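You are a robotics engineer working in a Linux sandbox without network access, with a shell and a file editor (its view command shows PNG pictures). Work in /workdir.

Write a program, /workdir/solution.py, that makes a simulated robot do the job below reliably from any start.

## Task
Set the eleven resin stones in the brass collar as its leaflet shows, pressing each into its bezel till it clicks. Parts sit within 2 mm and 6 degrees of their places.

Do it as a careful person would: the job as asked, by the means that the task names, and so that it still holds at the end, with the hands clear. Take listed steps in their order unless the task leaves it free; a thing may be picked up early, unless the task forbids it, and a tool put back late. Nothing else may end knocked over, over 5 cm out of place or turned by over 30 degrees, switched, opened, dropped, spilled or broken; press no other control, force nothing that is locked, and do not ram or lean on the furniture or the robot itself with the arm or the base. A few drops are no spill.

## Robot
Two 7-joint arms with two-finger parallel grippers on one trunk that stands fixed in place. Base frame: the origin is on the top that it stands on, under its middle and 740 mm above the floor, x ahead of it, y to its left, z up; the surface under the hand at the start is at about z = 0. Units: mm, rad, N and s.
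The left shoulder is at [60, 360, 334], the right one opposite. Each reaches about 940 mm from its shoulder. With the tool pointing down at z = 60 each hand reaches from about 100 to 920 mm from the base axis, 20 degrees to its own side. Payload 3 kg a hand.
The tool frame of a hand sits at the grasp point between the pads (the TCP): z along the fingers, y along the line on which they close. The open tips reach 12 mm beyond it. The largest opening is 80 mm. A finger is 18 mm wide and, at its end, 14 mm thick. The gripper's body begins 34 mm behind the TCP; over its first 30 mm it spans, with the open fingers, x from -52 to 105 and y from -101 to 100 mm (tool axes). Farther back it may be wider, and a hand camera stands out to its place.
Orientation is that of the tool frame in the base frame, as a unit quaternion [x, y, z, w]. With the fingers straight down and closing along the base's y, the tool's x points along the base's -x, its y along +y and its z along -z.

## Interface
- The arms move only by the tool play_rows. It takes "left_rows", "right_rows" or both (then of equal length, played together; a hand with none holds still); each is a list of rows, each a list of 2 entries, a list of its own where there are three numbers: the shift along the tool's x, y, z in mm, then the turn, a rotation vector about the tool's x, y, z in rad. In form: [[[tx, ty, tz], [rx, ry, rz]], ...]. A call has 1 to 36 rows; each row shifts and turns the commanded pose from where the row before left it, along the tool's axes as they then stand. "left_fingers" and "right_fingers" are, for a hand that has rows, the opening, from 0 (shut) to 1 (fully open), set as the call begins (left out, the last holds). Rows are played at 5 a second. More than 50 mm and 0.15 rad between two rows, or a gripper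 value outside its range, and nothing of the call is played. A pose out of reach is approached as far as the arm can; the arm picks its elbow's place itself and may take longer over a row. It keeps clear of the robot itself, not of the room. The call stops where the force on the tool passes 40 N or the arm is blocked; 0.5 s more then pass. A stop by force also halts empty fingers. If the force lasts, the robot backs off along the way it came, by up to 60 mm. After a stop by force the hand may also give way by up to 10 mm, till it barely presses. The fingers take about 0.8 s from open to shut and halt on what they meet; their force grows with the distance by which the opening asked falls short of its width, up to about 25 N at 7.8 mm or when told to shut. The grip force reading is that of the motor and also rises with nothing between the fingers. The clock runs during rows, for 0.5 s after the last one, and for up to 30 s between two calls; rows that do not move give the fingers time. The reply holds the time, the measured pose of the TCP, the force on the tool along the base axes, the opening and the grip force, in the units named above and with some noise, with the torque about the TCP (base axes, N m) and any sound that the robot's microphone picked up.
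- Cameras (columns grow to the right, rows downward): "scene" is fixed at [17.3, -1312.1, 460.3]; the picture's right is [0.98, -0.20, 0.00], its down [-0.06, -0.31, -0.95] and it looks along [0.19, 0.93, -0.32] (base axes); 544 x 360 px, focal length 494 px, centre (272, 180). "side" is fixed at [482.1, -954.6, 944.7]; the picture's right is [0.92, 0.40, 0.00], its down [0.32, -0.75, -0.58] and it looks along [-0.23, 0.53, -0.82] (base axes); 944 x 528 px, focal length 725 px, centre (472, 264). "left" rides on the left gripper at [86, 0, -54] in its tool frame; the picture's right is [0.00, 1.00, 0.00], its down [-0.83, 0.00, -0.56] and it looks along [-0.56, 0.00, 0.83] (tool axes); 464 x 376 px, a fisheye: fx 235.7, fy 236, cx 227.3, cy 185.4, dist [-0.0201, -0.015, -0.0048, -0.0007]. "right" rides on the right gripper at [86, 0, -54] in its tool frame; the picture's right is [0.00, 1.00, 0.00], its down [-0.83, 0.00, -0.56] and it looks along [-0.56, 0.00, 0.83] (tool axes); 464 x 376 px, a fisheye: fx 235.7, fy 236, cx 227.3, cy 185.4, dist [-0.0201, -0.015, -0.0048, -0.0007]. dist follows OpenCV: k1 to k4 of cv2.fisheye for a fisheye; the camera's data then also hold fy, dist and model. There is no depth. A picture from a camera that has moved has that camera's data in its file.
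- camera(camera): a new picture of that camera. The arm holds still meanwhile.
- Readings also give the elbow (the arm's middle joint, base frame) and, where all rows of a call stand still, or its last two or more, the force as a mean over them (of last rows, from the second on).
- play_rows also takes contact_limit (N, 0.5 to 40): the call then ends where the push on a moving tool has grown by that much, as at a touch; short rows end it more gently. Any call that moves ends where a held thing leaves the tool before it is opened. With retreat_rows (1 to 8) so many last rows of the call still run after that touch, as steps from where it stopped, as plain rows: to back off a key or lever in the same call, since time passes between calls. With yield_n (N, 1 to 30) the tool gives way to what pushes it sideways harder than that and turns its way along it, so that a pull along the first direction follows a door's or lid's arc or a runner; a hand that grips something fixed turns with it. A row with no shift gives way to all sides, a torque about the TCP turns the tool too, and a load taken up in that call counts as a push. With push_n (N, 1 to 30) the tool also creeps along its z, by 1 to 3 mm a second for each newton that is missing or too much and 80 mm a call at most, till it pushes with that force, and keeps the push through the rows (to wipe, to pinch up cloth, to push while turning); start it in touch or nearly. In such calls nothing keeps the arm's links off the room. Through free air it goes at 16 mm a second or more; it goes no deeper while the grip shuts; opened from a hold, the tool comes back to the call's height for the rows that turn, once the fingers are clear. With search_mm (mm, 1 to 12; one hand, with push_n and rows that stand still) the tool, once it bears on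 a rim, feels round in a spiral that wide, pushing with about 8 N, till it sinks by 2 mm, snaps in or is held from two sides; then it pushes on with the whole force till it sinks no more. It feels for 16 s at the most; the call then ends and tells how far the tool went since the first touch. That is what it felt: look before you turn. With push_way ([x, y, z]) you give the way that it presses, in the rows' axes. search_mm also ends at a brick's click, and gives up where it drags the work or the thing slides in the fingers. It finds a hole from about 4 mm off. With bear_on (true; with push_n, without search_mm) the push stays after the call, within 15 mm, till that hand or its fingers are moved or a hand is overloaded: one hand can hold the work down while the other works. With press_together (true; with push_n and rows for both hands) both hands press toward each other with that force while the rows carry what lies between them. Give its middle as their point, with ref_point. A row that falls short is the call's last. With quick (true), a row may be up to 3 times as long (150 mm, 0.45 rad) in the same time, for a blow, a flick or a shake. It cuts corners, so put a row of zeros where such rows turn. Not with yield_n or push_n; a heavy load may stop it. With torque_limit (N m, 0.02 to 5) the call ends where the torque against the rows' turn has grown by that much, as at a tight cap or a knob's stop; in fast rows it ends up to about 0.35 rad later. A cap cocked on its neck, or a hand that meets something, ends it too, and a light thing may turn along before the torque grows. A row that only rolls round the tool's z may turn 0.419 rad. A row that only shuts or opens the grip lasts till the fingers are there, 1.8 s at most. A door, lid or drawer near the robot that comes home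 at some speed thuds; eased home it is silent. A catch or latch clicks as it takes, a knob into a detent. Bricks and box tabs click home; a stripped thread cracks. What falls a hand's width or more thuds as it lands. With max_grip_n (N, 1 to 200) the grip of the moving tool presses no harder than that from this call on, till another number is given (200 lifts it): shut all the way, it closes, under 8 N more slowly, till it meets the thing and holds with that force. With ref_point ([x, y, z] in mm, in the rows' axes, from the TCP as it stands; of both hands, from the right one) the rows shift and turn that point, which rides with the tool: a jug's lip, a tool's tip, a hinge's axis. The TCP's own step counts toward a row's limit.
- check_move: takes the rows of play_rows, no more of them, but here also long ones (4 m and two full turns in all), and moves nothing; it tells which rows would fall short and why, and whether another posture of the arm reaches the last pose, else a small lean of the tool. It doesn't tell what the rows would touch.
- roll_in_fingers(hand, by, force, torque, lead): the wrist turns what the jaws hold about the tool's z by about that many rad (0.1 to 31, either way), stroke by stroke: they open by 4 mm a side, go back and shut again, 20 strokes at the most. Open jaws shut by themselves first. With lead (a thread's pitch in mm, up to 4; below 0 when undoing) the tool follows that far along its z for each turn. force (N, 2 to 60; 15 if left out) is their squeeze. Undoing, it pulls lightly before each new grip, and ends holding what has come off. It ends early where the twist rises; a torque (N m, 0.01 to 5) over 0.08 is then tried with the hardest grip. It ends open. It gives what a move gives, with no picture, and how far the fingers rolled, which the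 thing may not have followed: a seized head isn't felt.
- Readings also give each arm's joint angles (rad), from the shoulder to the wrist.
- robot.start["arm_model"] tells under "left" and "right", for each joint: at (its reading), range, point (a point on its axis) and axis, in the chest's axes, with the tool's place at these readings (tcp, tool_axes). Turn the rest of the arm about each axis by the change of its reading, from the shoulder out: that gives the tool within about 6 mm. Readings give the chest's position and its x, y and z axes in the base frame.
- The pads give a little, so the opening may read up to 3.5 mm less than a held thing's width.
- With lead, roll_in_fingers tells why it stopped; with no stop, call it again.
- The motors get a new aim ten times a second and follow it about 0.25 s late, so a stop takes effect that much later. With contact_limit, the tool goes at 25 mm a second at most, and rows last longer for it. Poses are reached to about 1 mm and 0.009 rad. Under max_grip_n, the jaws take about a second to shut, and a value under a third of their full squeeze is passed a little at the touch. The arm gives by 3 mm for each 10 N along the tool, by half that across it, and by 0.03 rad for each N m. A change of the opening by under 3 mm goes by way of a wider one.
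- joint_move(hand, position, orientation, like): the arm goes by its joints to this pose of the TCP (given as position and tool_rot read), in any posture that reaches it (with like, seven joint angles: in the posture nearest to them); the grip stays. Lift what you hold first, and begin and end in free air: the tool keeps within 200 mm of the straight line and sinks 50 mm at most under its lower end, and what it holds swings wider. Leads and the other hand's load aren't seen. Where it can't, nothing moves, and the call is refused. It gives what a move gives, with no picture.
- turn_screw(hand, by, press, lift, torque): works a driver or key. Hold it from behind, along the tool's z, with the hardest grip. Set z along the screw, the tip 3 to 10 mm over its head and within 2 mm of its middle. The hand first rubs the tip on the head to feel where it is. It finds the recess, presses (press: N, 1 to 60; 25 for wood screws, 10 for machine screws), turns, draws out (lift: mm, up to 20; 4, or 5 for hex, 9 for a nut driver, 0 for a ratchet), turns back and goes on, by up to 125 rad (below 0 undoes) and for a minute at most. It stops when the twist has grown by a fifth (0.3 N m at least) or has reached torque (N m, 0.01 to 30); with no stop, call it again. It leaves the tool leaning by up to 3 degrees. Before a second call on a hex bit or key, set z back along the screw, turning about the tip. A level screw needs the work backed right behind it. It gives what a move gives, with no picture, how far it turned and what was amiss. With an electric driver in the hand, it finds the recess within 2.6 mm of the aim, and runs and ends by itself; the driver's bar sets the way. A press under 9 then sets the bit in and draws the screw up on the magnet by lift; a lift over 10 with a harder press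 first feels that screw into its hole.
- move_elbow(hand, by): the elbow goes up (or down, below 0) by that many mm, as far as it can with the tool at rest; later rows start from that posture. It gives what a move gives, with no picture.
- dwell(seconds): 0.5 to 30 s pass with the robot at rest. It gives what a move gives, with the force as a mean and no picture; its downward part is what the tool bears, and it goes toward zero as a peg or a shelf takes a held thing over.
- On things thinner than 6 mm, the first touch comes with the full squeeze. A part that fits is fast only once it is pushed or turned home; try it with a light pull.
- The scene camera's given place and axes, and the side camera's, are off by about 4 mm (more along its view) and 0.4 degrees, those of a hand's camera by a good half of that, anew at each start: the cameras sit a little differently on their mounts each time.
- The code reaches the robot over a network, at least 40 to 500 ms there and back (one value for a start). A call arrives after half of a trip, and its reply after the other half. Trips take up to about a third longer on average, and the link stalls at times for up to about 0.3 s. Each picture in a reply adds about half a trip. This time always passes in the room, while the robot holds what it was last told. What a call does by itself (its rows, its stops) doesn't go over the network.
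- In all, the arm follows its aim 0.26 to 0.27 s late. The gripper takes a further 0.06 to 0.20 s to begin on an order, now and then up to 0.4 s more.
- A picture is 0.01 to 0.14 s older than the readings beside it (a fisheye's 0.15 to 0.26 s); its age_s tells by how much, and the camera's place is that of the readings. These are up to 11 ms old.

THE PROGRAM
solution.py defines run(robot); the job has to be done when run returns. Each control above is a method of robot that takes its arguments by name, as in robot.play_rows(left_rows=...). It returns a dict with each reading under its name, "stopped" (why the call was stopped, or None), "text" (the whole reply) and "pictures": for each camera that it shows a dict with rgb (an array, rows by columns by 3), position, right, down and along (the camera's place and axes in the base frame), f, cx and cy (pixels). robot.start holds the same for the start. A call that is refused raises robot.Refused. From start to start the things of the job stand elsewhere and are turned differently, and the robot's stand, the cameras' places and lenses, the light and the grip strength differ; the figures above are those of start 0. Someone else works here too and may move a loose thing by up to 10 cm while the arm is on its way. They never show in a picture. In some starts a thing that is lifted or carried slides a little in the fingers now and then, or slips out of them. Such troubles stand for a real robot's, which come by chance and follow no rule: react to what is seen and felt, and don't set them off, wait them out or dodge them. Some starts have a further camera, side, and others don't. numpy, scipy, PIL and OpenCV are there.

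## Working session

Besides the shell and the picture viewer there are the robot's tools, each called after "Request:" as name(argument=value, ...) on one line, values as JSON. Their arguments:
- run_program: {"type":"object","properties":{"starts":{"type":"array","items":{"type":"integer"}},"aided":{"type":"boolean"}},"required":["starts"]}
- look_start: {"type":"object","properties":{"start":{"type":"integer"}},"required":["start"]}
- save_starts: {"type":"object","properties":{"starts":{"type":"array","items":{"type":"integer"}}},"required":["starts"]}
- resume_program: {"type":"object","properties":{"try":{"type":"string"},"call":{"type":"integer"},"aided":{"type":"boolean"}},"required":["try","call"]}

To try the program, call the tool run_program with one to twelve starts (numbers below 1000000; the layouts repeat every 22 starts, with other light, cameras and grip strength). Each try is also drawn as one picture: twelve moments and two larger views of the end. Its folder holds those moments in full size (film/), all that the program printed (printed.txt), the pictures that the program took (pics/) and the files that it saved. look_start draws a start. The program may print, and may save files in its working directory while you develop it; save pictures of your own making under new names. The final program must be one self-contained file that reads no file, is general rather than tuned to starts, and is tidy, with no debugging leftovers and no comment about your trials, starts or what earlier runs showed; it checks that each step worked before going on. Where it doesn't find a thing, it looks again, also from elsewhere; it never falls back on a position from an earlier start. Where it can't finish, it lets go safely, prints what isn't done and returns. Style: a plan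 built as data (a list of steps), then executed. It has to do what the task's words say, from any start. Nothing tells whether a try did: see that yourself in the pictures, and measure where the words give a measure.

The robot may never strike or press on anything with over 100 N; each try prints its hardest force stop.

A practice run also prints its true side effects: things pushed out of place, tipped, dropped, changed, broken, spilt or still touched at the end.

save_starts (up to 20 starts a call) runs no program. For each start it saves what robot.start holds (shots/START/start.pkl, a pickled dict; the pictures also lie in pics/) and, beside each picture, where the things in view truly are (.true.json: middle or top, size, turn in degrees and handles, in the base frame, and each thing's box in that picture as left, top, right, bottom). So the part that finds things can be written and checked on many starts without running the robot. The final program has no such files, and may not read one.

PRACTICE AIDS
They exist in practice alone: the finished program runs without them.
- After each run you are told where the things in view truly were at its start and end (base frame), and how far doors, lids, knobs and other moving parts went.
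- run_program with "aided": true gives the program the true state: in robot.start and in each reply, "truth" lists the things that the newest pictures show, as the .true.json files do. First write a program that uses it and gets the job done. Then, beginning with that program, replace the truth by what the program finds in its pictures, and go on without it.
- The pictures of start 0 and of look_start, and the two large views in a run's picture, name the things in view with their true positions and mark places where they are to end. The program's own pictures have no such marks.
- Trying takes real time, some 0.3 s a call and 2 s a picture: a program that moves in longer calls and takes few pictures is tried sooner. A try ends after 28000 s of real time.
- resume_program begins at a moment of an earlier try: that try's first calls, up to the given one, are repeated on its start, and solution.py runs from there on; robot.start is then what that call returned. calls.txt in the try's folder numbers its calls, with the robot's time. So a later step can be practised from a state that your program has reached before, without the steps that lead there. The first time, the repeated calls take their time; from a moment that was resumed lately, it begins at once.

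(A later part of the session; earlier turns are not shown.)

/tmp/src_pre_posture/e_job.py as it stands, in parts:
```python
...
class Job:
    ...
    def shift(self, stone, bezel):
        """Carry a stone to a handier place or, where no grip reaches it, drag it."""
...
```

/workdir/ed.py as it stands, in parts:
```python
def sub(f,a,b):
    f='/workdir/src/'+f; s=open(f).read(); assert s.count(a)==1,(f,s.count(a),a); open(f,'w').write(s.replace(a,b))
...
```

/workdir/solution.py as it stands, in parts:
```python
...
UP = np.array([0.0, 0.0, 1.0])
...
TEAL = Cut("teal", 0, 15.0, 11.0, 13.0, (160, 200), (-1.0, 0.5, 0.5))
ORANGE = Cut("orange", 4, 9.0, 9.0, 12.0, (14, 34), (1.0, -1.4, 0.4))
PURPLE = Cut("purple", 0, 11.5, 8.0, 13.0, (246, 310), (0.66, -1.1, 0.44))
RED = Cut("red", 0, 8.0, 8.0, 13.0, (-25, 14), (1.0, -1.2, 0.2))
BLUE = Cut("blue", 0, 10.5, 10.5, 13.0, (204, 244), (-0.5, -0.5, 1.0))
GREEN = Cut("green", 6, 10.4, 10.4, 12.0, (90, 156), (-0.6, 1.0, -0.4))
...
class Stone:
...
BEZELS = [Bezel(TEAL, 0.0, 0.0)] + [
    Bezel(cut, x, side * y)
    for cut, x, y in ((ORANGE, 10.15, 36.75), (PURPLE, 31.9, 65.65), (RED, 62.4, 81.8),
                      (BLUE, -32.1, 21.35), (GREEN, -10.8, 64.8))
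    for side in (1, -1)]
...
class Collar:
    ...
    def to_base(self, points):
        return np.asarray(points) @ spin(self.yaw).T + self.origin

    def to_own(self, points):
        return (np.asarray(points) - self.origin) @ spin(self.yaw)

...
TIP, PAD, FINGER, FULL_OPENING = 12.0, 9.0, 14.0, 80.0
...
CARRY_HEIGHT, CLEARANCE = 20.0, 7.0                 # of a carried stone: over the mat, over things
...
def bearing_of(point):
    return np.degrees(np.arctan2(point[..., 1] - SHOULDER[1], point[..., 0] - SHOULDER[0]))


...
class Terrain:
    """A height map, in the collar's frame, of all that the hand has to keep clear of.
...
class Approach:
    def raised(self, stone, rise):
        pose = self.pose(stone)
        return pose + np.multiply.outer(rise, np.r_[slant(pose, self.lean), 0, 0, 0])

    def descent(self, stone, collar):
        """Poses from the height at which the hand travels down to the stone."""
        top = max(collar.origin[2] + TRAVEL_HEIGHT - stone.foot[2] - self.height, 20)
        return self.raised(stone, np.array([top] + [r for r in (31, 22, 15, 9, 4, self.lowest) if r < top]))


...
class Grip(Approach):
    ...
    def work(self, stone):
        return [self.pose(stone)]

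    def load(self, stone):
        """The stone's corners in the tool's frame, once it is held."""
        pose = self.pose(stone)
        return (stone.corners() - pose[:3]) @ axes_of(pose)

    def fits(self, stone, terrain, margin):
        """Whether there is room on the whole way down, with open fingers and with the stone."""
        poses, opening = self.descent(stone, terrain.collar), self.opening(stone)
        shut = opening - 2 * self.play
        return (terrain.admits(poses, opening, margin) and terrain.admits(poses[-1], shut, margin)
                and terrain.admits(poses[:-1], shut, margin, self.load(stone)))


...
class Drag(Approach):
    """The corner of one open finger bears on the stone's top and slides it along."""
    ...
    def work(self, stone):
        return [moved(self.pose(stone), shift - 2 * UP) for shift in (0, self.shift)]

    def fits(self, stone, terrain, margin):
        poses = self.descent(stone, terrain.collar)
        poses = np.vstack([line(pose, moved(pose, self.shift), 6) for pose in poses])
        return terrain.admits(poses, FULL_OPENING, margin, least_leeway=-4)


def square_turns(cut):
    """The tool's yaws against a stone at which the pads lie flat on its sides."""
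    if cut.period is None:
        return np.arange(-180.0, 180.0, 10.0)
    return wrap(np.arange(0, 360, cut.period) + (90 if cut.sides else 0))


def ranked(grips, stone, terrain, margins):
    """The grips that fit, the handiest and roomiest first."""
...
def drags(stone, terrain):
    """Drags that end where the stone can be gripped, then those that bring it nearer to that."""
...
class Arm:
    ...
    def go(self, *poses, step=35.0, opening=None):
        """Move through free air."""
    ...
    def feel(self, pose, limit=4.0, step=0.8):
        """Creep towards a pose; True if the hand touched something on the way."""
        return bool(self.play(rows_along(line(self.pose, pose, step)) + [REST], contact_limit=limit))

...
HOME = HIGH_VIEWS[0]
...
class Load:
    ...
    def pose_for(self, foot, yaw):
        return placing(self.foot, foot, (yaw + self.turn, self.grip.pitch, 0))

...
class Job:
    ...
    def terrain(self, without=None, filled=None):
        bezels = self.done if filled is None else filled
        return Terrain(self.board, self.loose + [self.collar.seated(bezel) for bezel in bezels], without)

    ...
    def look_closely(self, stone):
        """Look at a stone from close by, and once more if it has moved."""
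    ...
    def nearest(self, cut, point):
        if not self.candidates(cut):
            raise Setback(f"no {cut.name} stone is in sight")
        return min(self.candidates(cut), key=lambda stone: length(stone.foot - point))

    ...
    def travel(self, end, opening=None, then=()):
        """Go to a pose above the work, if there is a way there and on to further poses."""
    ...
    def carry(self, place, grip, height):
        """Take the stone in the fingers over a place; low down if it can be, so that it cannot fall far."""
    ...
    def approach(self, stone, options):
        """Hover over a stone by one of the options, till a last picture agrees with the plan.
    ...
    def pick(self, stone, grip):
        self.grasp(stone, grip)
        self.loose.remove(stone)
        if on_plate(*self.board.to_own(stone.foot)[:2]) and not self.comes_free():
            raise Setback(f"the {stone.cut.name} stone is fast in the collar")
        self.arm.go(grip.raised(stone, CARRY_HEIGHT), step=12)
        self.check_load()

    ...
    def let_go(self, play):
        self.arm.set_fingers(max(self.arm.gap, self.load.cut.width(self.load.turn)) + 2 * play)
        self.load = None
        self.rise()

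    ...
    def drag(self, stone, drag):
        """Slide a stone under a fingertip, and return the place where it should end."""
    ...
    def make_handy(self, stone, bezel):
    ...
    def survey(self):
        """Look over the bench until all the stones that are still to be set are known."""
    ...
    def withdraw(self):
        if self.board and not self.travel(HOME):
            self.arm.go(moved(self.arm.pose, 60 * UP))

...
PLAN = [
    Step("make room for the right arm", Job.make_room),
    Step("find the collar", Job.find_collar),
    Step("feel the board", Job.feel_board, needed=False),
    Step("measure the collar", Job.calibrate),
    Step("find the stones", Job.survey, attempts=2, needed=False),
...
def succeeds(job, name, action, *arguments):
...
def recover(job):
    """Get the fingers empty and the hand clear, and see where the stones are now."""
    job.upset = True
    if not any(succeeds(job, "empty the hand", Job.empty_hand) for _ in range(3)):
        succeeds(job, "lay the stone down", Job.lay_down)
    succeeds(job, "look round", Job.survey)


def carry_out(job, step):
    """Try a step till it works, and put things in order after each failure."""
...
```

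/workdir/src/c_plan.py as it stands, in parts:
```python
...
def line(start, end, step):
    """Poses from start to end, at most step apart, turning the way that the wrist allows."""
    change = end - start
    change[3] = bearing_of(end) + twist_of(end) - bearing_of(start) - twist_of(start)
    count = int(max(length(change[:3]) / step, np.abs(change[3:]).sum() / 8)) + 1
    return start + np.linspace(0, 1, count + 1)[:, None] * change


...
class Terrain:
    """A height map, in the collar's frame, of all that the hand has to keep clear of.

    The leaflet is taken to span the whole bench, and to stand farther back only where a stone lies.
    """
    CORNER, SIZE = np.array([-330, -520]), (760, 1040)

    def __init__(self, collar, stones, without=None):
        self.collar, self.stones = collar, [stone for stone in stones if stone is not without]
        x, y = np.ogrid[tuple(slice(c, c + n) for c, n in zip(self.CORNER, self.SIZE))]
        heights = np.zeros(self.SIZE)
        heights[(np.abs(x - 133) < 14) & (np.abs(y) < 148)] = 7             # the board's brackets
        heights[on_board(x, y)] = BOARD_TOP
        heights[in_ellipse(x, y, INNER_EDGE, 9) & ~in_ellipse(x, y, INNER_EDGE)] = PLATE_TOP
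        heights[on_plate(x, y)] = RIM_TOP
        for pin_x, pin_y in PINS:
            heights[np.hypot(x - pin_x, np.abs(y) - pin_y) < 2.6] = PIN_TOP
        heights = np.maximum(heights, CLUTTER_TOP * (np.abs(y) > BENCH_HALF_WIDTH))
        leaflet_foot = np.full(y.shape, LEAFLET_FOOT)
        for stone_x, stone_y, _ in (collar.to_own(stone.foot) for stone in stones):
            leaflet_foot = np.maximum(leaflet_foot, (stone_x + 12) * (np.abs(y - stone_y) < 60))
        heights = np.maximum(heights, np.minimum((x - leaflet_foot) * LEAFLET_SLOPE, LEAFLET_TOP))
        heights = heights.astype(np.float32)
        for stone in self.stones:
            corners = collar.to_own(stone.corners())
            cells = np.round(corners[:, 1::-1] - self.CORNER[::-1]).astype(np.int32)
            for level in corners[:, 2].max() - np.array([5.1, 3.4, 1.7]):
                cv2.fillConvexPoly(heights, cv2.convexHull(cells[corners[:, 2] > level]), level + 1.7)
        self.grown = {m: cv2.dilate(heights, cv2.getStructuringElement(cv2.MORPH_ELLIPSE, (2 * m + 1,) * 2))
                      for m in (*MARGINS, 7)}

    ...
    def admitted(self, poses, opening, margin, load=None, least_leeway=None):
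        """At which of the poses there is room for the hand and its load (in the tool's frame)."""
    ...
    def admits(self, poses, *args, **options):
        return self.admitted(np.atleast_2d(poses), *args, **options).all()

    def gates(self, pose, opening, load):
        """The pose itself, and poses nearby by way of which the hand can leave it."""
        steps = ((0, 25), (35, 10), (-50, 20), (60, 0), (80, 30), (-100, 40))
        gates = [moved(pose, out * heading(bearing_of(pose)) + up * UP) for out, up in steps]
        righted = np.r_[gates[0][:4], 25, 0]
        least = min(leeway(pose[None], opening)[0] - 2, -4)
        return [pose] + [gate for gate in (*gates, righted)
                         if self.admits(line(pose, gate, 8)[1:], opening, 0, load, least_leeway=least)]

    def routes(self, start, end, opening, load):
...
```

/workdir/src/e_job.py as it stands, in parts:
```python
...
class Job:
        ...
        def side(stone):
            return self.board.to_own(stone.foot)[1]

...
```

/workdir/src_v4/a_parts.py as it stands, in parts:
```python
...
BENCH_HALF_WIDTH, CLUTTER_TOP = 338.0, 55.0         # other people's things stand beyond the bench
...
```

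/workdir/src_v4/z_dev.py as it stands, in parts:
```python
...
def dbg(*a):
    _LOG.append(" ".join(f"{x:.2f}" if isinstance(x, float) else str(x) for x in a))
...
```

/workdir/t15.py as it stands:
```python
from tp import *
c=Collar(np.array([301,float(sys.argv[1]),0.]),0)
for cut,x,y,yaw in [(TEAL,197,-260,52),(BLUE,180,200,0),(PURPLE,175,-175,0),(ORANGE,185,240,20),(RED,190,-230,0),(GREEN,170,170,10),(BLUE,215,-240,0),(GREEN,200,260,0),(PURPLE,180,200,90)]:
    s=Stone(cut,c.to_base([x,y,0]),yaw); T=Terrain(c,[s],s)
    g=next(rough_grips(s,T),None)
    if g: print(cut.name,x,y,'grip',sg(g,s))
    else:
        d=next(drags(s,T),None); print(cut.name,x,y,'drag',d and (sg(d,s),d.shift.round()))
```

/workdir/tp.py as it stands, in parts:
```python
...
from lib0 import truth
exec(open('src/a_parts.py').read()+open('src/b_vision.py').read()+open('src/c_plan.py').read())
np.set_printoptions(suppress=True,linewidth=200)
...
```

```bash
cd /workdir; cat > exp10.py <<'E'

_CASES = {-374: [(TEAL,197,-260),(BLUE,177,200),(GREEN,200,250)],
          -332: [(RED,195,-178),(PURPLE,171,-160),(ORANGE,185,235)],
          -404: [(BLUE,212,-246),(ORANGE,170,-200),(GREEN,205,220)]}
def _plant(job, cut, x, y):
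    bezel = [b for b in BEZELS if b.cut is cut][0]
    stone = job.make_handy(job.nearest(cut, job.board.to_base([x, y, 0])), bezel)
    stone = job.look_closely(stone)
    goal = Stone(cut, job.board.to_base([x, y, 0]), stone.yaw)
    others = [s for s in job.loose if s is not stone]
    T = Terrain(job.board, others + [goal], goal)
    d = next(drags(goal, T)); dbg("planned", d)
    mid = goal.foot + d.shift
    def places(g):
        P = [Stone(cut, mid, bearing_of(mid) + t - g.turn) for t in sorted(range(-100, 101, 10), key=abs)]
        return [p for p in P if g.fits(p, T, 2)]
    def options(s):
        turns = np.arange(-180.0, 180.0, 90.0) if cut.oval else square_turns(cut)
        for pitch in (25, 10, 35, 0, 44):
            for g in itertools.islice(ranked([Grip(t, pitch, 1.0, 3.0, 3.0) for t in turns], s, job.terrain(s), (4,)), 3):
                if places(g): yield g
    g, stone = job.approach(stone, options)
    job.pick(stone, g)
    place = next(p for p in places(g) if job.carry(p, g, CARRY_HEIGHT))
    job.arm.go(g.raised(place, 10), step=15)
    job.arm.feel(job.load.pose_for(place.foot - 1.5 * UP, place.yaw), limit=3, step=1.0)
    job.let_go(g.play)
    stone = job.look_closely(place)
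    back = Drag(d.offset, -d.shift, d.height, d.lean)
    assert job.travel(back.descent(stone, job.board)[0], FULL_OPENING, back.work(stone))
    job.lean = back.lean
    job.drag(stone, back)
    job.travel(HOME); job.loose = []
    job.survey()
    stone = job.nearest(cut, goal.foot); dbg("PLANTED", cut.name, (x, y), job.board.to_own(stone.foot))
    stone = job.make_handy(stone, bezel); dbg("FETCHED", job.board.to_own(stone.foot))
def run(robot):
    job = Job(robot)
    for step in PLAN[:5]: carry_out(job, step)
    ly = [t for t in _TRUTH["now"] if t["name"] == "collar leaflet"][0]["centre"][1]
    for case in _CASES[min(_CASES, key=lambda k: abs(k - ly))]:
        dbg("===== CASE", case[0].name, case[1:])
        try:
            if not succeeds(job, "plant", _plant, *case): recover(job)
        except (StopIteration, AttributeError, AssertionError) as e:
            dbg("EXP FAILED", _tb.format_exc()[-300:]); recover(job)
    job.withdraw()
E
cat src/[a-e]_*.py exp10.py src/z_dev.py > solution.py; python -c "import solution"
```

```text
(no output)
```

Request:
run_program(starts=[5,1,21], aided=true)

```text
start 5: the program ran to its end; ended at 583 s after 326 calls; force stops 0; side effects: none; picture: runs/061_start5/film.png
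truly, at the start (base frame, mm): oval teal stone middle [429.0, -580.0, 6.0], turned -32.0 degrees; square orange stone middle [293.0, -195.0, 6.0], turned -72.0 degrees; square orange stone middle [218.0, -504.0, 6.0], turned -154.0 degrees; oval purple stone middle [376.0, -543.0, 6.0], turned -37.0 degrees; oval purple stone middle [161.0, -197.0, 6.0], turned -129.0 degrees; round red stone middle [192.0, -596.0, 6.0], turned -106.0 degrees; round red stone middle [328.0, -229.0, 6.0], turned -98.0 degrees; round blue stone middle [156.0, -248.0, 6.0], turned -98.0 degrees; round blue stone middle [302.0, -605.0, 6.0], turned -117.0 degrees; six-sided green stone middle [407.0, -187.0, 6.0], turned -53.0 degrees; six-sided green stone middle [368.0, -246.0, 6.0], turned -26.0 degrees; blue thread spool middle [475.0, 90.0, 18.0], turned -90.0 degrees; brass collar middle [358.0, -390.0, 23.0], turned -90.0 degrees; collar leaflet middle [597.0, -374.0, 133.0], turned -87.0 degrees; loom leaflet middle [614.0, 205.0, 133.0], turned -90.0 degrees; red bead pot middle [475.0, 147.0, 16.0], turned -90.0 degrees
truly, at the end (base frame, mm): oval teal stone middle [441.0, -616.0, 6.0], turned -22.0 degrees; square orange stone middle [293.0, -195.0, 6.0], turned -72.0 degrees; square orange stone middle [218.0, -504.0, 6.0], turned -154.0 degrees; oval purple stone middle [376.0, -543.0, 6.0], turned -37.0 degrees; oval purple stone middle [161.0, -197.0, 6.0], turned -129.0 degrees; round red stone middle [192.0, -596.0, 6.0], turned -106.0 degrees; round red stone middle [328.0, -229.0, 6.0], turned -98.0 degrees; round blue stone middle [341.0, -143.0, 6.0], turned 172.0 degrees; round blue stone middle [302.0, -605.0, 6.0], turned -117.0 degrees; six-sided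 green stone middle [282.0, -125.0, 6.0], turned 8.0 degrees; six-sided green stone middle [368.0, -246.0, 6.0], turned -26.0 degrees; brass collar middle [358.0, -390.0, 23.0], turned -90.0 degrees; collar leaflet middle [600.0, -373.0, 133.0], turned -88.0 degrees; loom leaflet middle [614.0, 205.0, 133.0], turned -90.0 degrees; comb bar middle [365.0, -50.0, 10.0], turned -90.0 degrees; white bead pot middle [475.0, 263.0, 16.0], turned -90.0 degrees

start 1: the program ran to its end; ended at 347 s after 181 calls; force stops 0; side effects: none; picture: runs/061_start1/film.png
truly, at the start (base frame, mm): oval teal stone middle [398.0, -603.0, 6.0], turned 8.0 degrees; square orange stone middle [168.0, -234.0, 6.0], turned -56.0 degrees; square orange stone middle [353.0, -601.0, 6.0], turned -92.0 degrees; oval purple stone middle [292.0, -552.0, 6.0], turned -63.0 degrees; oval purple stone middle [286.0, -254.0, 6.0], turned -161.0 degrees; round red stone middle [199.0, -475.0, 6.0], turned -62.0 degrees; round red stone middle [426.0, -187.0, 6.0], turned -80.0 degrees; round blue stone middle [208.0, -350.0, 6.0], turned -101.0 degrees; round blue stone middle [185.0, -557.0, 6.0], turned -56.0 degrees; six-sided green stone middle [367.0, -236.0, 6.0], turned -71.0 degrees; six-sided green stone middle [291.0, -130.0, 6.0], turned -38.0 degrees; brass collar middle [358.0, -390.0, 23.0], turned -90.0 degrees; collar leaflet middle [591.0, -337.0, 133.0], turned -93.0 degrees; blue thread spool middle [475.0, 90.0, 18.0], turned -90.0 degrees; loom leaflet middle [614.0, 205.0, 133.0], turned -90.0 degrees; comb bar middle [365.0, -50.0, 10.0], turned -90.0 degrees
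truly, at the end (base frame, mm): oval teal stone middle [398.0, -603.0, 6.0], turned 8.0 degrees; square orange stone middle [168.0, -234.0, 6.0], turned -56.0 degrees; square orange stone middle [353.0, -601.0, 6.0], turned -92.0 degrees; oval purple stone middle [365.0, -164.0, 6.0], turned -7.0 degrees; oval purple stone middle [286.0, -254.0, 6.0], turned -161.0 degrees; round red stone middle [199.0, -475.0, 6.0], turned -62.0 degrees; round red stone middle [426.0, -187.0, 6.0], turned -80.0 degrees; round blue stone middle [208.0, -350.0, 6.0], turned -101.0 degrees; round blue stone middle [185.0, -557.0, 6.0], turned -56.0 degrees; six-sided green stone middle [367.0, -236.0, 6.0], turned -71.0 degrees; six-sided green stone middle [291.0, -130.0, 6.0], turned -38.0 degrees; collar leaflet middle [591.0, -337.0, 133.0], turned -93.0 degrees; brass collar middle [358.0, -390.0, 23.0], turned -90.0 degrees; loom leaflet middle [614.0, 205.0, 133.0], turned -90.0 degrees; comb bar middle [365.0, -50.0, 10.0], turned -90.0 degrees; white bead pot middle [475.0, 263.0, 16.0], turned -90.0 degrees

start 21: the program ran to its end; ended at 145 s after 85 calls; force stops 0; side effects: none; picture: runs/061_start21/film.png
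truly, at the start (base frame, mm): oval teal stone middle [416.0, -574.0, 6.0], turned -56.0 degrees; square orange stone middle [278.0, -201.0, 6.0], turned -108.0 degrees; square orange stone middle [292.0, -556.0, 6.0], turned -158.0 degrees; oval purple stone middle [302.0, -596.0, 6.0], turned -16.0 degrees; oval purple stone middle [340.0, -248.0, 6.0], turned -168.0 degrees; round red stone middle [217.0, -550.0, 6.0], turned -115.0 degrees; round red stone middle [245.0, -133.0, 6.0], turned -104.0 degrees; round blue stone middle [357.0, -202.0, 6.0], turned -105.0 degrees; round blue stone middle [335.0, -640.0, 6.0], turned -117.0 degrees; six-sided green stone middle [439.0, -200.0, 6.0], turned -101.0 degrees; six-sided green stone middle [292.0, -114.0, 6.0], turned -55.0 degrees; collar leaflet middle [595.0, -411.0, 133.0], turned -94.0 degrees; brass collar middle [358.0, -390.0, 23.0], turned -90.0 degrees; blue thread spool middle [475.0, 90.0, 18.0], turned -90.0 degrees; warp roller middle [373.0, 10.0, 12.0], turned -90.0 degrees; comb bar middle [365.0, -50.0, 10.0], turned -90.0 degrees
truly, at the end (base frame, mm): oval teal stone middle [416.0, -574.0, 6.0], turned -56.0 degrees; square orange stone middle [278.0, -201.0, 6.0], turned -108.0 degrees; square orange stone middle [292.0, -556.0, 6.0], turned -158.0 degrees; oval purple stone middle [302.0, -596.0, 6.0], turned -16.0 degrees; oval purple stone middle [340.0, -248.0, 6.0], turned -168.0 degrees; round red stone middle [217.0, -550.0, 6.0], turned -115.0 degrees; round red stone middle [245.0, -133.0, 6.0], turned -104.0 degrees; round blue stone middle [357.0, -202.0, 6.0], turned -105.0 degrees; round blue stone middle [506.0, -634.0, 6.0], turned -32.0 degrees; six-sided green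 stone middle [439.0, -200.0, 6.0], turned -101.0 degrees; six-sided green stone middle [292.0, -114.0, 6.0], turned -55.0 degrees; collar leaflet middle [611.0, -411.0, 133.0], turned -90.0 degrees; clasp tin middle [290.0, -785.0, 9.0], turned -90.0 degrees; brass collar middle [358.0, -390.0, 23.0], turned -90.0 degrees; purple bead vial middle [290.0, -845.0, 23.0], turned -90.0 degrees; teal bead vial middle [230.0, -785.0, 23.0], turned -90.0 degrees
plant: stones not in sight: teal, orange, purple, red, blue, green
look round: stones not in sight: teal, orange, purple, red, blue, green
plant: no orange stone is in sight
look round: stones not in sight: teal, orange, purple, red, blue, green
plant: no green stone is in sight
look round: stones not in sight: teal, orange, purple, red, blue, green
```

```bash
cd /workdir; for s in 5 1 21; do echo "-- $s"; grep "CASE\|PLANTED\|FETCHED\|SETBACK\|EXP FAILED\|Error\|StopIt\|^WAY\|^planned" runs/061_start$s/log.txt | cut -c1-150; done; grep -n "CASE blue" -A75 runs/061_start21/log.txt | tail -45 | cut -c1-280 | sed 's/ Q\[/ [/'
```

```text
-- 5
===== CASE teal (197, -260)
planned Drag(offset=array([ -40.9,   30.6,   27.6, -123.3,   25. ,    0. ]), shift=array([-55.4,  32. ,   0. ]), height=np.float64(12.963564955187943)
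WAY Grip(turn=np.float64(-90.0), pitch=0, lean=1.0, play=3.0, height=3.0, lowest=0.0, least_margin=2)
PLANTED teal (197, -260) [ 195.2 -258.     0. ]
WAY Drag(offset=array([ -41.3,   30. ,   27.8, -123.2,   27.5,    0. ]), shift=array([-55.4,  32. ,   0. ]), height=np.float64(12.963564955187943), le
FETCHED [ 139.5 -225.9   -0. ]
===== CASE blue (177, 200)
WAY Grip(turn=np.float64(30.0), pitch=44, lean=1.0, play=4.0, height=3.0, lowest=0.0, least_margin=2)
planned Drag(offset=array([-44.5, -25. ,  27.9, 117.3,  30. ,   0. ]), shift=array([-11.3,  11.3,   0. ]), height=np.float64(12.963564955187943), lean
WAY Grip(turn=np.float64(120.0), pitch=0, lean=1.0, play=3.0, height=3.0, lowest=0.0, least_margin=2)
PLANTED blue (177, 200) [176.7 199.5   0. ]
WAY Drag(offset=array([-44.5, -24.9,  27.9, 117.2,  30. ,   0. ]), shift=array([-11.3,  11.3,   0. ]), height=np.float64(12.963564955187943), lean=1.0
WAY Grip(turn=np.float64(-30.0), pitch=0, lean=1.0, play=3.0, height=3.0, lowest=0.0, least_margin=2)
FETCHED [ 40.2 246.   -0. ]
===== CASE green (200, 250)
planned Drag(offset=array([-41.7, -30.8,  23.7, 121.6,  20. ,  -3. ]), shift=array([-41.6, -24. ,   0. ]), height=np.float64(12.0), lean=1.0)
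WAY Grip(turn=np.float64(-30.0), pitch=10, lean=1.0, play=3.0, height=3.0, lowest=0.0, least_margin=2)
PLANTED green (200, 250) [202.6 251.8  -0. ]
WAY Drag(offset=array([-40.1, -32.8,  24.1, 126.6,  27.5,  -3. ]), shift=array([-41.6, -24. ,   0. ]), height=np.float64(12.0), lean=1.0)
WAY Grip(turn=np.float64(-30.0), pitch=0, lean=1.0, play=4.0, height=3.0, lowest=0.0, least_margin=2)
FETCHED [-18.5 265.2   0. ]
-- 1
===== CASE red (195, -178)
planned Drag(offset=array([ -51.7,   18.2,   24.6, -105.4,   22.5,    3. ]), shift=array([-15.5,   4.1,   0. ]), height=np.float64(12.963564955187943)
EXP FAILED 
AttributeError: 'NoneType' object has no attribute 'pose'
===== CASE purple (171, -160)
planned Drag(offset=array([-18.9, -47.8,  26.6, -14.7,  12.5,   0. ]), shift=array([-46.4, -12.4,   0. ]), height=np.float64(12.963564955187943), lean
WAY Grip(turn=np.float64(-90.0), pitch=25, lean=1.0, play=3.0, height=3.0, lowest=0.0, least_margin=2)
PLANTED purple (171, -160) [ 173.2 -160.7    0. ]
WAY Drag(offset=array([-18.9, -47.8,  26.6, -14.6,  12.5,   0. ]), shift=array([-46.4, -12.4,   0. ]), height=np.float64(12.963564955187943), lean=1.0
WAY Grip(turn=np.float64(90.0), pitch=35, lean=1.0, play=3.0, height=3.0, lowest=0.0, least_margin=2)
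FETCHED [ 63.8 225.8   0. ]
===== CASE orange (185, 235)
planned Drag(offset=array([-45.2, -23.7,  26.9, 115.6,  30. ,   0. ]), shift=array([-64.,   0.,   0.]), height=np.float64(12.0), lean=1.0)
EXP FAILED 
AttributeError: 'NoneType' object has no attribute 'pose'
-- 21
===== CASE blue (212, -246)
planned Drag(offset=array([ -51.1,   20.1,   24.3, -106.3,   17.5,    3. ]), shift=array([-61.8,  16.6,   0. ]), height=np.float64(12.963564955187943)
WAY Grip(turn=np.float64(-80.0), pitch=25, lean=1.0, play=3.0, height=3.0, lowest=0.0, least_margin=2)
SETBACK stones not in sight: teal, orange, purple, red, blue, green
SETBACK stones not in sight: teal, orange, purple, red, blue, green
===== CASE orange (170, -200)
SETBACK no orange stone is in sight
SETBACK stones not in sight: teal, orange, purple, red, blue, green
===== CASE green (205, 220)
SETBACK no green stone is in sight
SETBACK stones not in sight: teal, orange, purple, red, blue, green
56-  #52 picture 10
57-saw ['or[ 293.4 -556.9]22/1.00', 'pu[ 302.3 -596.9]75/1.00', 'bl[ 336.4 -641.3]-4/0.98', 'te[ 416.6 -575.3]23/0.62'] of 11
58-look blue [ 336.4 -641.3    1. ] minus truth [ 1.4 -1.3  1. ] 0.00 0.98
59-WAY Grip(turn=np.float64(-80.0), pitch=25, lean=1.0, play=3.0, height=3.0, lowest=0.0, least_margin=2)
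60-  #53 rows=3 t69 [ 336.8 -646.9   32.4  -81.1   25.2    0.3] F[-0.4  0.4  0.3] g27.4 q3 -0.4 [-0.5  0.4 -0.4  2.4  0.6  0.8  0.1] 
61-  #54 rows=9 contact_limit=5 t72 [ 337.2 -640.8   19.9  -81.1   24.8    0. ] F[-0.7 -0.7 -0.1] g27.4 q3 -0.3 [-0.5  0.5 -0.3  2.4  0.6  0.8  0.1] 
62-  #55 rows=2 t73 [ 336.4 -640.5   18.8  -81.1   24.8    0. ] F[ 0.7  0.4 -0.1] g27.4 q3 -0.3 [-0.5  0.5 -0.3  2.4  0.6  0.8  0.1] 
63-  #56 rows=4 fingers=0.0 t74 [ 336.5 -640.5   18.8  -81.2   25.    -0.3] F[-0.1  0.2  0.1] g18.8 q3 -0.3 [-0.5  0.5 -0.3  2.4  0.6  0.8  0.1] 
64-  #57 rows=3 t76 [ 337.5 -649.7   39.   -81.1   25.1    0.2] F[ 0.2 -0.6  0.3] g18.8 q3 -0.4 [-0.5  0.4 -0.4  2.4  0.5  0.8  0.1] 
65-  #59 rows=20 t80 [ 461.  -620.    38.6    6.2   25.     0.1] F[ 0.2  0.4 -0.4] g18.7 q3 -0.3 [-0.2  0.5 -0.3  2.2 -0.1  0.8 -0.5] 
66-  #60 rows=2 t82 [ 456.3 -619.1   28.6    6.7   24.9    0.1] F[-0.9  0.2  1.9] g18.7 q3 -0.3 [-0.2  0.5 -0.3  2.2 -0.1  0.8 -0.5] 
67-  #61 rows=14 contact_limit=3 t83 [ 456.3 -619.3   27.9    6.7   25.    -0.2] F[-1.2  0.1  1.9] g18.7 q3 -0.3 [-0.2  0.5 -0.3  2.2 -0.1  0.8 -0.5] stopped in row 4 (right hand): the force on the tool changed by as much as was asked; the commanded pose now lies on the row's li
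68-  #62 rows=4 fingers=0.34 t84 [ 456.2 -619.2   27.8    6.6   24.8   -0.2] F[-0.4 -0.2  0.2] g27.1 q3 -0.3 [-0.2  0.5 -0.3  2.2 -0.1  0.8 -0.5] 
69-  #63 rows=5 t86 [ 474.8 -616.5   65.6    6.6   24.9   -0.2] F[ 0.1  0.6 -0.3] g27.1 q3 -0.3 [-0.2  0.5 -0.3  2.2 -0.1  0.9 -0.5] 
70-  #65 rows=18 t91 [ 444.1 -655.    96.7 -103.6   24.7   -0.1] F[-0.2 -0.1  0.2] g27.1 q3 -0.4 [-0.3  0.4 -0.4  2.3  0.7  0.9  0.5] 
71-  #66 rows=1 t91 [ 444.1 -655.    96.7 -103.6   24.7   -0.1] F[-0.1 -0.2  0.1] g27.1 q3 -0.4 [-0.3  0.4 -0.4  2.3  0.7  0.9  0.5] 
72-  #67 picture 11
73-saw ['te[ 417.3 -574.7]32/1.00', 'bl[ 457.4 -620.4]-2/0.96'] of 11
74-look blue [ 457.4 -620.4    1. ] minus truth [ 1.4 -0.4  1. ] 0.00 0.96
75-  #68 rows=4 fingers=1.0 t94 [ 444.1 -655.    96.7 -103.6   24.7   -0.1] F[-0.1  0.  -0. ] g79.9 q3 -0.4 [-0.3  0.4 -0.4  2.3  0.7  0.9  0.5] 
76-  #70 rows=6 fingers=1.0 t96 [ 405.5 -599.5   63.1 -106.5   17.7    2.6] F[-0.   0.1 -0.1] g79.9 q3 -0.4 [-0.3  0.3 -0.4  2.5  0.8  0.6  0.5] 
77-  #71 rows=4 t97 [ 406.3 -600.4   36.7 -106.4   17.6    3.2] F[-0.3 -0.6  0.8] g79.9 q3 -0.3 [-0.3  0.4 -0.3  2.5  0.9  0.5  0.4] 
78-  #72 rows=8 contact_limit=3 t99 [ 406.8 -600.6   29.  -106.    17.4    3.2] F[-0.4  0.  -0.3] g79.9 q3 -0.3 [-0.3  0.4 -0.3  2.5  1.   0.5  0.4] 
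79-  #73 rows=21 contact_limit=2 t103 [ 406.3 -600.5   23.7 -106.    17.4    3.2] F[-0.8 -0.5 -0.1] g79.9 q3 -0.3 [-0.3  0.4 -0.3  2.5  1.   0.5  0.3] stopped in row 13 (right hand): the force on the tool changed by as much as was asked; the commanded pose now lies on the row's 
80-  #74 rows=4 push_n=6.0 t104 [ 406.6 -601.1   23.1 -106.    17.3    3.8] F[-0.7  1.   5.1] g79.9 q3 -0.3 [-0.3  0.4 -0.3  2.5  1.   0.5  0.3] 
81-  #75 rows=9 push_n=6.0 t106 [ 416.5 -603.7   23.  -106.1   17.3    3.8] F[-1.7  1.   7.5] g79.8 q3 -0.3 [-0.3  0.4 -0.3  2.5  1.   0.5  0.3] 
82-  #76 rows=9 push_n=6.0 t109 [ 426.3 -606.4   23.1 -106.    17.4    3.6] F[-2.   0.2  5.1] g79.9 q3 -0.3 [-0.3  0.4 -0.3  2.4  1.   0.5  0.4] 
83-  #77 rows=9 push_n=6.0 t111 [ 438.2 -609.8   22.8 -106.2   17.1    3.9] F[-2.   0.1  7.5] g79.8 q3 -0.3 [-0.3  0.5 -0.3  2.4  1.   0.5  0.4] 
84-  #78 rows=8 push_n=6.0 t113 [ 447.  -612.4   22.9 -106.1   17.2    3.9] F[-2.   1.   7.3] g79.8 q3 -0.3 [-0.3  0.5 -0.3  2.4  1.   0.5  0.4] 
85-  #79 rows=9 push_n=6.0 t116 [ 458.5 -615.5   23.2 -105.8   17.8    4.1] F[-3.3  0.8  7.4] g79.7 q3 -0.3 [-0.3  0.5 -0.3  2.3  1.   0.6  0.4] 
86-  #80 rows=8 push_n=6.0 t118 [ 468.4 -617.3   24.5 -105.8   17.1    3.7] F[-2.8  0.   6. ] g79.8 q3 -0.3 [-0.3  0.5 -0.3  2.3  0.9  0.6  0.5] 
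87-  #81 rows=5 t120 [ 469.5 -617.    65.9 -105.8   17.3    2.9] F[-0.5  0.6  0.2] g79.9 q3 -0.3 [-0.2  0.4 -0.3  2.3  0.8  0.6  0.6] 
88-SETBACK stones not in sight: teal, orange, purple, red, blue, green
89-  #82 rows=4 fingers=1.0 t127 [ 469.5 -617.1   65.8 -105.8   17.3    2.9] F[ 0.3  0.3 -0.2] g79.9 q3 -0.3 [-0.2  0.4 -0.3  2.3  0.8  0.6  0.6] 
90-SETBACK stones not in sight: teal, orange, purple, red, blue, green
91-===== CASE orange (170, -200)
92-SETBACK no orange stone is in sight
93-  #83 rows=4 fingers=1.0 t133 [ 469.5 -617.1   65.8 -105.8   17.3    2.9] F[-0.1  0.1 -0.3] g79.9 q3 -0.3 [-0.2  0.4 -0.3  2.3  0.8  0.6  0.6] 
94-SETBACK stones not in sight: teal, orange, purple, red, blue, green
95-===== CASE green (205, 220)
96-SETBACK no green stone is in sight
97-  #84 rows=4 fingers=1.0 t139 [ 469.5 -617.1   65.8 -105.8   17.3    2.9] F[-0.1 -0.1  0.2] g79.9 q3 -0.3 [-0.2  0.4 -0.3  2.3  0.8  0.6  0.6] 
98-SETBACK stones not in sight: teal, orange, purple, red, blue, green
99-  #85 rows=3 t145 [ 469.4 -616.7  126.7 -105.8   17.3    2.9] F[0.5 0.  0.1] g79.9 q3 -0.4 [-0.2  0.2 -0.4  2.4  0.6  0.7  0.7] 
100-real time 102
```

```bash
cd /workdir; python - <<'E'
from ed import *
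sub('c_plan.py','''            leaflet_foot = np.maximum(leaflet_foot, (stone_x + 12) * (np.abs(y - stone_y) < 60))
''','''            outside = (y * np.sign(stone_y) > abs(stone_y) - 15) & (np.abs(y) < BENCH_HALF_WIDTH + 40)
            leaflet_foot = np.maximum(leaflet_foot, (stone_x + 12) * outside)
''')
sub('c_plan.py','''    The leaflet is taken to span the whole bench, and to stand farther back only where a stone lies.
''','''    The leaflet is taken to span the bench; a stone shows that there is room from it to the bench's side.
''')
sub('c_plan.py','''        """The pose itself, and poses nearby by way of which the hand can leave it."""
''','''        """The pose itself, and poses nearby by way of which the hand can leave it."""
        def leads_out(gate):
            free = self.admitted(line(pose, gate, 8), opening, 0, load, least_leeway=least)
            return free[free.argmax():].all()

''')
sub('c_plan.py','''        return [pose] + [gate for gate in (*gates, righted)
                         if self.admits(line(pose, gate, 8)[1:], opening, 0, load, least_leeway=least)]
''','''        return [pose, *filter(leads_out, [*gates, righted])]
''')
E
OMP_NUM_THREADS=1 python t15.py -390; cat v/mv_noneg.txt
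```

```text
teal 197 -260 drag None
blue 180 200 drag ('a96p30', array([-11.,  11.,   0.]))
purple 175 -175 drag ('a16p10', array([-11.,  11.,   0.]))
orange 185 240 drag ('a96p30', array([-46., -12.,   0.]))
red 190 -230 drag ('a-90p32', array([-28.,  16.,   0.]))
green 170 170 drag ('a85p30r-3', array([-23.,  23.,   0.]))
blue 215 -240 drag None
green 200 260 drag None
purple 180 200 drag ('a96p30', array([-11.,  11.,   0.]))cat: v/mv_noneg.txt: No such file or directory
```

```bash
cd /workdir; for w in 25 35; do sed -i "s/> abs(stone_y) - [0-9]*)/> abs(stone_y) - $w)/" src/c_plan.py; echo "w $w"; OMP_NUM_THREADS=1 python t15.py -390; done
```

```text
w 25
teal 197 -260 drag ('a-85p30', array([-62.,  17.,   0.]))
blue 180 200 drag ('a96p30', array([-11.,  11.,   0.]))
purple 175 -175 drag ('a16p10', array([-11.,  11.,   0.]))
orange 185 240 drag ('a90p30', array([-46., -12.,   0.]))
red 190 -230 drag ('a-90p30', array([-16.,   0.,   0.]))
green 170 170 drag ('a85p30r-3', array([-23.,  23.,   0.]))
blue 215 -240 drag ('a-85p30', array([-46.,  12.,   0.]))
green 200 260 drag ('a90p30', array([-55., -32.,   0.]))
purple 180 200 drag ('a96p30', array([-11.,  11.,   0.]))
w 35
teal 197 -260 drag ('a-85p30', array([-55.,  32.,   0.]))
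blue 180 200 drag ('a96p30', array([-11.,  11.,   0.]))
purple 175 -175 drag ('a16p10', array([-11.,  11.,   0.]))
orange 185 240 drag ('a90p30', array([-46., -12.,   0.]))
red 190 -230 drag ('a-90p30', array([-14.,   8.,   0.]))
green 170 170 drag ('a85p30r-3', array([-23.,  23.,   0.]))
blue 215 -240 drag ('a-85p30', array([-42.,  24.,   0.]))
green 200 260 drag ('a90p30', array([-55., -32.,   0.]))
purple 180 200 drag ('a96p30', array([-11.,  11.,   0.]))
```

```bash
cd /workdir; sed -i "s/> abs(stone_y) - [0-9]*)/> abs(stone_y) - 25)/" src/c_plan.py; pgrep -af "t11.py" | cut -c1-20,90-; python - <<'E'
s=open('exp10.py').read()
s=s.replace('''    mid = goal.foot + d.shift
''','''    T = Terrain(job.board, others)
    d = replace(d, shift=d.shift * max(1, (x - 140) / -d.shift[0]))
    mid = goal.foot + d.shift
''').replace("job.travel(HOME); job.loose = []","job.loose = []; assert job.travel(HOME)")
open('exp10.py','w').write(s)
E
cat src/[a-e]_*.py exp10.py src/z_dev.py > solution.py; python -c "import solution"
```

```text
(no output)
```

Request:
run_program(starts=[5,1,21], aided=true)

```text
start 5: the program ran to its end; ended at 485 s after 275 calls; force stops 0; side effects: none; picture: runs/062_start5/film.png
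truly, at the start (base frame, mm): oval teal stone middle [429.0, -580.0, 6.0], turned -32.0 degrees; square orange stone middle [293.0, -195.0, 6.0], turned -72.0 degrees; square orange stone middle [218.0, -504.0, 6.0], turned -154.0 degrees; oval purple stone middle [376.0, -543.0, 6.0], turned -37.0 degrees; oval purple stone middle [161.0, -197.0, 6.0], turned -129.0 degrees; round red stone middle [192.0, -596.0, 6.0], turned -106.0 degrees; round red stone middle [328.0, -229.0, 6.0], turned -98.0 degrees; round blue stone middle [156.0, -248.0, 6.0], turned -98.0 degrees; round blue stone middle [302.0, -605.0, 6.0], turned -117.0 degrees; six-sided green stone middle [407.0, -187.0, 6.0], turned -53.0 degrees; six-sided green stone middle [368.0, -246.0, 6.0], turned -26.0 degrees; blue thread spool middle [475.0, 90.0, 18.0], turned -90.0 degrees; brass collar middle [358.0, -390.0, 23.0], turned -90.0 degrees; collar leaflet middle [597.0, -374.0, 133.0], turned -87.0 degrees; loom leaflet middle [614.0, 205.0, 133.0], turned -90.0 degrees; red bead pot middle [475.0, 147.0, 16.0], turned -90.0 degrees
truly, at the end (base frame, mm): oval teal stone middle [429.0, -580.0, 6.0], turned -32.0 degrees; square orange stone middle [293.0, -195.0, 6.0], turned -72.0 degrees; square orange stone middle [218.0, -504.0, 6.0], turned -154.0 degrees; oval purple stone middle [376.0, -543.0, 6.0], turned -37.0 degrees; oval purple stone middle [161.0, -197.0, 6.0], turned -129.0 degrees; round red stone middle [192.0, -596.0, 6.0], turned -106.0 degrees; round red stone middle [328.0, -229.0, 6.0], turned -98.0 degrees; round blue stone middle [339.0, -143.0, 6.0], turned 143.0 degrees; round blue stone middle [302.0, -605.0, 6.0], turned -117.0 degrees; six-sided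 green stone middle [383.0, -634.0, 6.0], turned -60.0 degrees; six-sided green stone middle [368.0, -246.0, 6.0], turned -26.0 degrees; brass collar middle [358.0, -390.0, 23.0], turned -90.0 degrees; collar leaflet middle [597.0, -374.0, 133.0], turned -87.0 degrees; loom leaflet middle [614.0, 205.0, 133.0], turned -90.0 degrees; comb bar middle [365.0, -50.0, 10.0], turned -90.0 degrees; white bead pot middle [475.0, 263.0, 16.0], turned -90.0 degrees

start 1: the program ran to its end; ended at 531 s after 259 calls; force stops 0; side effects: none; picture: runs/062_start1/film.png
truly, at the start (base frame, mm): oval teal stone middle [398.0, -603.0, 6.0], turned 8.0 degrees; square orange stone middle [168.0, -234.0, 6.0], turned -56.0 degrees; square orange stone middle [353.0, -601.0, 6.0], turned -92.0 degrees; oval purple stone middle [292.0, -552.0, 6.0], turned -63.0 degrees; oval purple stone middle [286.0, -254.0, 6.0], turned -161.0 degrees; round red stone middle [199.0, -475.0, 6.0], turned -62.0 degrees; round red stone middle [426.0, -187.0, 6.0], turned -80.0 degrees; round blue stone middle [208.0, -350.0, 6.0], turned -101.0 degrees; round blue stone middle [185.0, -557.0, 6.0], turned -56.0 degrees; six-sided green stone middle [367.0, -236.0, 6.0], turned -71.0 degrees; six-sided green stone middle [291.0, -130.0, 6.0], turned -38.0 degrees; brass collar middle [358.0, -390.0, 23.0], turned -90.0 degrees; collar leaflet middle [591.0, -337.0, 133.0], turned -93.0 degrees; blue thread spool middle [475.0, 90.0, 18.0], turned -90.0 degrees; loom leaflet middle [614.0, 205.0, 133.0], turned -90.0 degrees; comb bar middle [365.0, -50.0, 10.0], turned -90.0 degrees
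truly, at the end (base frame, mm): oval teal stone middle [398.0, -603.0, 6.0], turned 8.0 degrees; square orange stone middle [168.0, -234.0, 6.0], turned -56.0 degrees; square orange stone middle [353.0, -601.0, 6.0], turned -92.0 degrees; oval purple stone middle [303.0, -555.0, 6.0], turned -128.0 degrees; oval purple stone middle [286.0, -254.0, 6.0], turned -161.0 degrees; round red stone middle [361.0, -165.0, 6.0], turned -109.0 degrees; round red stone middle [426.0, -187.0, 6.0], turned -80.0 degrees; round blue stone middle [208.0, -350.0, 6.0], turned -101.0 degrees; round blue stone middle [185.0, -557.0, 6.0], turned -56.0 degrees; six-sided green stone middle [367.0, -236.0, 6.0], turned -71.0 degrees; six-sided green stone middle [291.0, -130.0, 6.0], turned -38.0 degrees; collar leaflet middle [591.0, -337.0, 133.0], turned -93.0 degrees; brass collar middle [358.0, -390.0, 23.0], turned -90.0 degrees; loom leaflet middle [614.0, 205.0, 133.0], turned -90.0 degrees; comb bar middle [365.0, -50.0, 10.0], turned -90.0 degrees; white bead pot middle [475.0, 263.0, 16.0], turned -90.0 degrees

start 21: the program ran to its end; ended at 616 s after 355 calls; force stops 0; side effects: none; picture: runs/062_start21/film.png
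truly, at the start (base frame, mm): oval teal stone middle [416.0, -574.0, 6.0], turned -56.0 degrees; square orange stone middle [278.0, -201.0, 6.0], turned -108.0 degrees; square orange stone middle [292.0, -556.0, 6.0], turned -158.0 degrees; oval purple stone middle [302.0, -596.0, 6.0], turned -16.0 degrees; oval purple stone middle [340.0, -248.0, 6.0], turned -168.0 degrees; round red stone middle [217.0, -550.0, 6.0], turned -115.0 degrees; round red stone middle [245.0, -133.0, 6.0], turned -104.0 degrees; round blue stone middle [357.0, -202.0, 6.0], turned -105.0 degrees; round blue stone middle [335.0, -640.0, 6.0], turned -117.0 degrees; six-sided green stone middle [439.0, -200.0, 6.0], turned -101.0 degrees; six-sided green stone middle [292.0, -114.0, 6.0], turned -55.0 degrees; collar leaflet middle [595.0, -411.0, 133.0], turned -94.0 degrees; brass collar middle [358.0, -390.0, 23.0], turned -90.0 degrees; blue thread spool middle [475.0, 90.0, 18.0], turned -90.0 degrees; warp roller middle [373.0, 10.0, 12.0], turned -90.0 degrees; comb bar middle [365.0, -50.0, 10.0], turned -90.0 degrees
truly, at the end (base frame, mm): oval teal stone middle [416.0, -574.0, 6.0], turned -56.0 degrees; square orange stone middle [278.0, -201.0, 6.0], turned -108.0 degrees; square orange stone middle [362.0, -634.0, 6.0], turned -173.0 degrees; oval purple stone middle [302.0, -596.0, 6.0], turned -16.0 degrees; oval purple stone middle [340.0, -248.0, 6.0], turned -168.0 degrees; round red stone middle [217.0, -550.0, 6.0], turned -115.0 degrees; round red stone middle [245.0, -133.0, 6.0], turned -104.0 degrees; round blue stone middle [357.0, -202.0, 6.0], turned -105.0 degrees; round blue stone middle [362.0, -126.0, 6.0], turned -117.0 degrees; six-sided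 green stone middle [362.0, -555.0, 6.0], turned 147.0 degrees; six-sided green stone middle [292.0, -114.0, 6.0], turned -55.0 degrees; brass collar middle [358.0, -390.0, 23.0], turned -90.0 degrees; collar leaflet middle [599.0, -409.0, 133.0], turned -93.0 degrees; loom leaflet middle [614.0, 205.0, 133.0], turned -90.0 degrees; comb bar middle [365.0, -50.0, 10.0], turned -90.0 degrees; white bead pot middle [475.0, 263.0, 16.0], turned -90.0 degrees
```

```bash
cd /workdir; for s in 5 1 21; do echo "-- $s"; grep "CASE\|PLANTED\|FETCHED\|SETBACK\|EXP FAILED\|Error\|StopIt\|^WAY" runs/062_start$s/log.txt | cut -c1-130; done; cat v/mv_noneg.txt
```

```text
-- 5
===== CASE teal (197, -260)
EXP FAILED 
AttributeError: 'NoneType' object has no attribute 'pose'
===== CASE blue (177, 200)
WAY Grip(turn=np.float64(30.0), pitch=44, lean=1.0, play=4.0, height=3.0, lowest=0.0, least_margin=2)
WAY Grip(turn=np.float64(120.0), pitch=0, lean=1.0, play=3.0, height=3.0, lowest=0.0, least_margin=2)
PLANTED blue (177, 200) [177. 201.   0.]
WAY Drag(offset=array([-44.4, -25.1,  27.9, 117.5,  30. ,   0. ]), shift=array([-11.3,  11.3,   0. ]), height=np.float64(12.963564
WAY Grip(turn=np.float64(-40.0), pitch=0, lean=1.0, play=3.0, height=3.0, lowest=0.0, least_margin=2)
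FETCHED [ 38.2 246.4  -0. ]
===== CASE green (200, 250)
WAY Grip(turn=np.float64(-30.0), pitch=10, lean=1.0, play=3.0, height=3.0, lowest=0.0, least_margin=2)
PLANTED green (200, 250) [202.  249.9  -0. ]
WAY Drag(offset=array([-44.9, -24.3,  26.9, 116.4,  30. ,   0. ]), shift=array([-64.,   0.,   0.]), height=np.float64(12.0), lean=
WAY Grip(turn=np.float64(-90.0), pitch=10, lean=1.0, play=4.0, height=3.0, lowest=0.0, least_margin=2)
FETCHED [  81.7 -244.4    0. ]
-- 1
===== CASE red (195, -178)
WAY Grip(turn=np.float64(-40.0), pitch=35, lean=1.0, play=3.0, height=3.0, lowest=0.0, least_margin=2)
PLANTED red (195, -178) [ 195.6 -180.9    0. ]
WAY Drag(offset=array([ -47.7,   19.9,   25.2, -110.7,   30. ,    3. ]), shift=array([-15.5,  -4.1,   0. ]), height=np.float64(12.
WAY Drag(offset=array([ -48.7,   17.6,   25.1, -107.2,   27.5,    3. ]), shift=array([-13.9,   8. ,   0. ]), height=np.float64(12.
WAY Grip(turn=np.float64(30.0), pitch=0, lean=1.0, play=3.0, height=3.0, lowest=0.0, least_margin=2)
FETCHED [ 59.9 225.2   0. ]
===== CASE purple (171, -160)
WAY Grip(turn=np.float64(-90.0), pitch=25, lean=1.0, play=3.0, height=3.0, lowest=0.0, least_margin=2)
PLANTED purple (171, -160) [ 171.  -160.3    0. ]
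WAY Drag(offset=array([-27.4, -43.5,  26.3, -24.6,  10. ,   0. ]), shift=array([-41.6, -24. ,   0. ]), height=np.float64(12.963564
WAY Grip(turn=np.float64(-180.0), pitch=0, lean=1.0, play=4.0, height=3.0, lowest=0.0, least_margin=2)
FETCHED [   2.1 -164.9    0. ]
===== CASE orange (185, 235)
EXP FAILED 
AttributeError: 'NoneType' object has no attribute 'pose'
-- 21
===== CASE blue (212, -246)
WAY Grip(turn=np.float64(-70.0), pitch=25, lean=1.0, play=3.0, height=3.0, lowest=0.0, least_margin=2)
PLANTED blue (212, -246) [ 213.  -246.7    0. ]
WAY Drag(offset=array([ -39.4,   31.1,   30.5, -126.3,   30. ,   -3. ]), shift=array([-61.8,  16.6,   0. ]), height=np.float64(12.
WAY Grip(turn=np.float64(10.0), pitch=10, lean=1.0, play=3.0, height=3.0, lowest=0.0, least_margin=2)
FETCHED [ 60.8 263.6   0. ]
===== CASE orange (170, -200)
WAY Grip(turn=np.float64(-90.0), pitch=10, lean=1.0, play=3.0, height=3.0, lowest=0.0, least_margin=2)
PLANTED orange (170, -200) [ 169.8 -201.4    0. ]
WAY Drag(offset=array([ -47.3,   19.1,   26.8, -109.3,   27.5,    0. ]), shift=array([-8. , 13.9,  0. ]), height=np.float64(12.0),
WAY Grip(turn=np.float64(0.0), pitch=0, lean=1.0, play=4.0, height=3.0, lowest=0.0, least_margin=2)
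FETCHED [  60.9 -244.    -0. ]
===== CASE green (205, 220)
WAY Grip(turn=np.float64(-30.0), pitch=10, lean=1.0, play=4.0, height=3.0, lowest=0.0, least_margin=2)
WAY Grip(turn=np.float64(-30.0), pitch=0, lean=1.0, play=3.0, height=3.0, lowest=0.0, least_margin=2)
PLANTED green (205, 220) [204.2 222.    0. ]
WAY Drag(offset=array([-44.4, -23.4,  29.6, 118. ,  37.5,   3. ]), shift=array([-46.4,  12.4,   0. ]), height=np.float64(12.0), le
WAY Drag(offset=array([-49.6, -12.1,  26.9, 101.7,  30. ,   0. ]), shift=array([-32.,   0.,   0.]), height=np.float64(12.0), lean=
WAY Grip(turn=np.float64(-30.0), pitch=0, lean=1.0, play=4.0, height=3.0, lowest=0.0, least_margin=2)
FETCHED [  61.2 -165.4   -0. ]cat: v/mv_noneg.txt: No such file or directory
```

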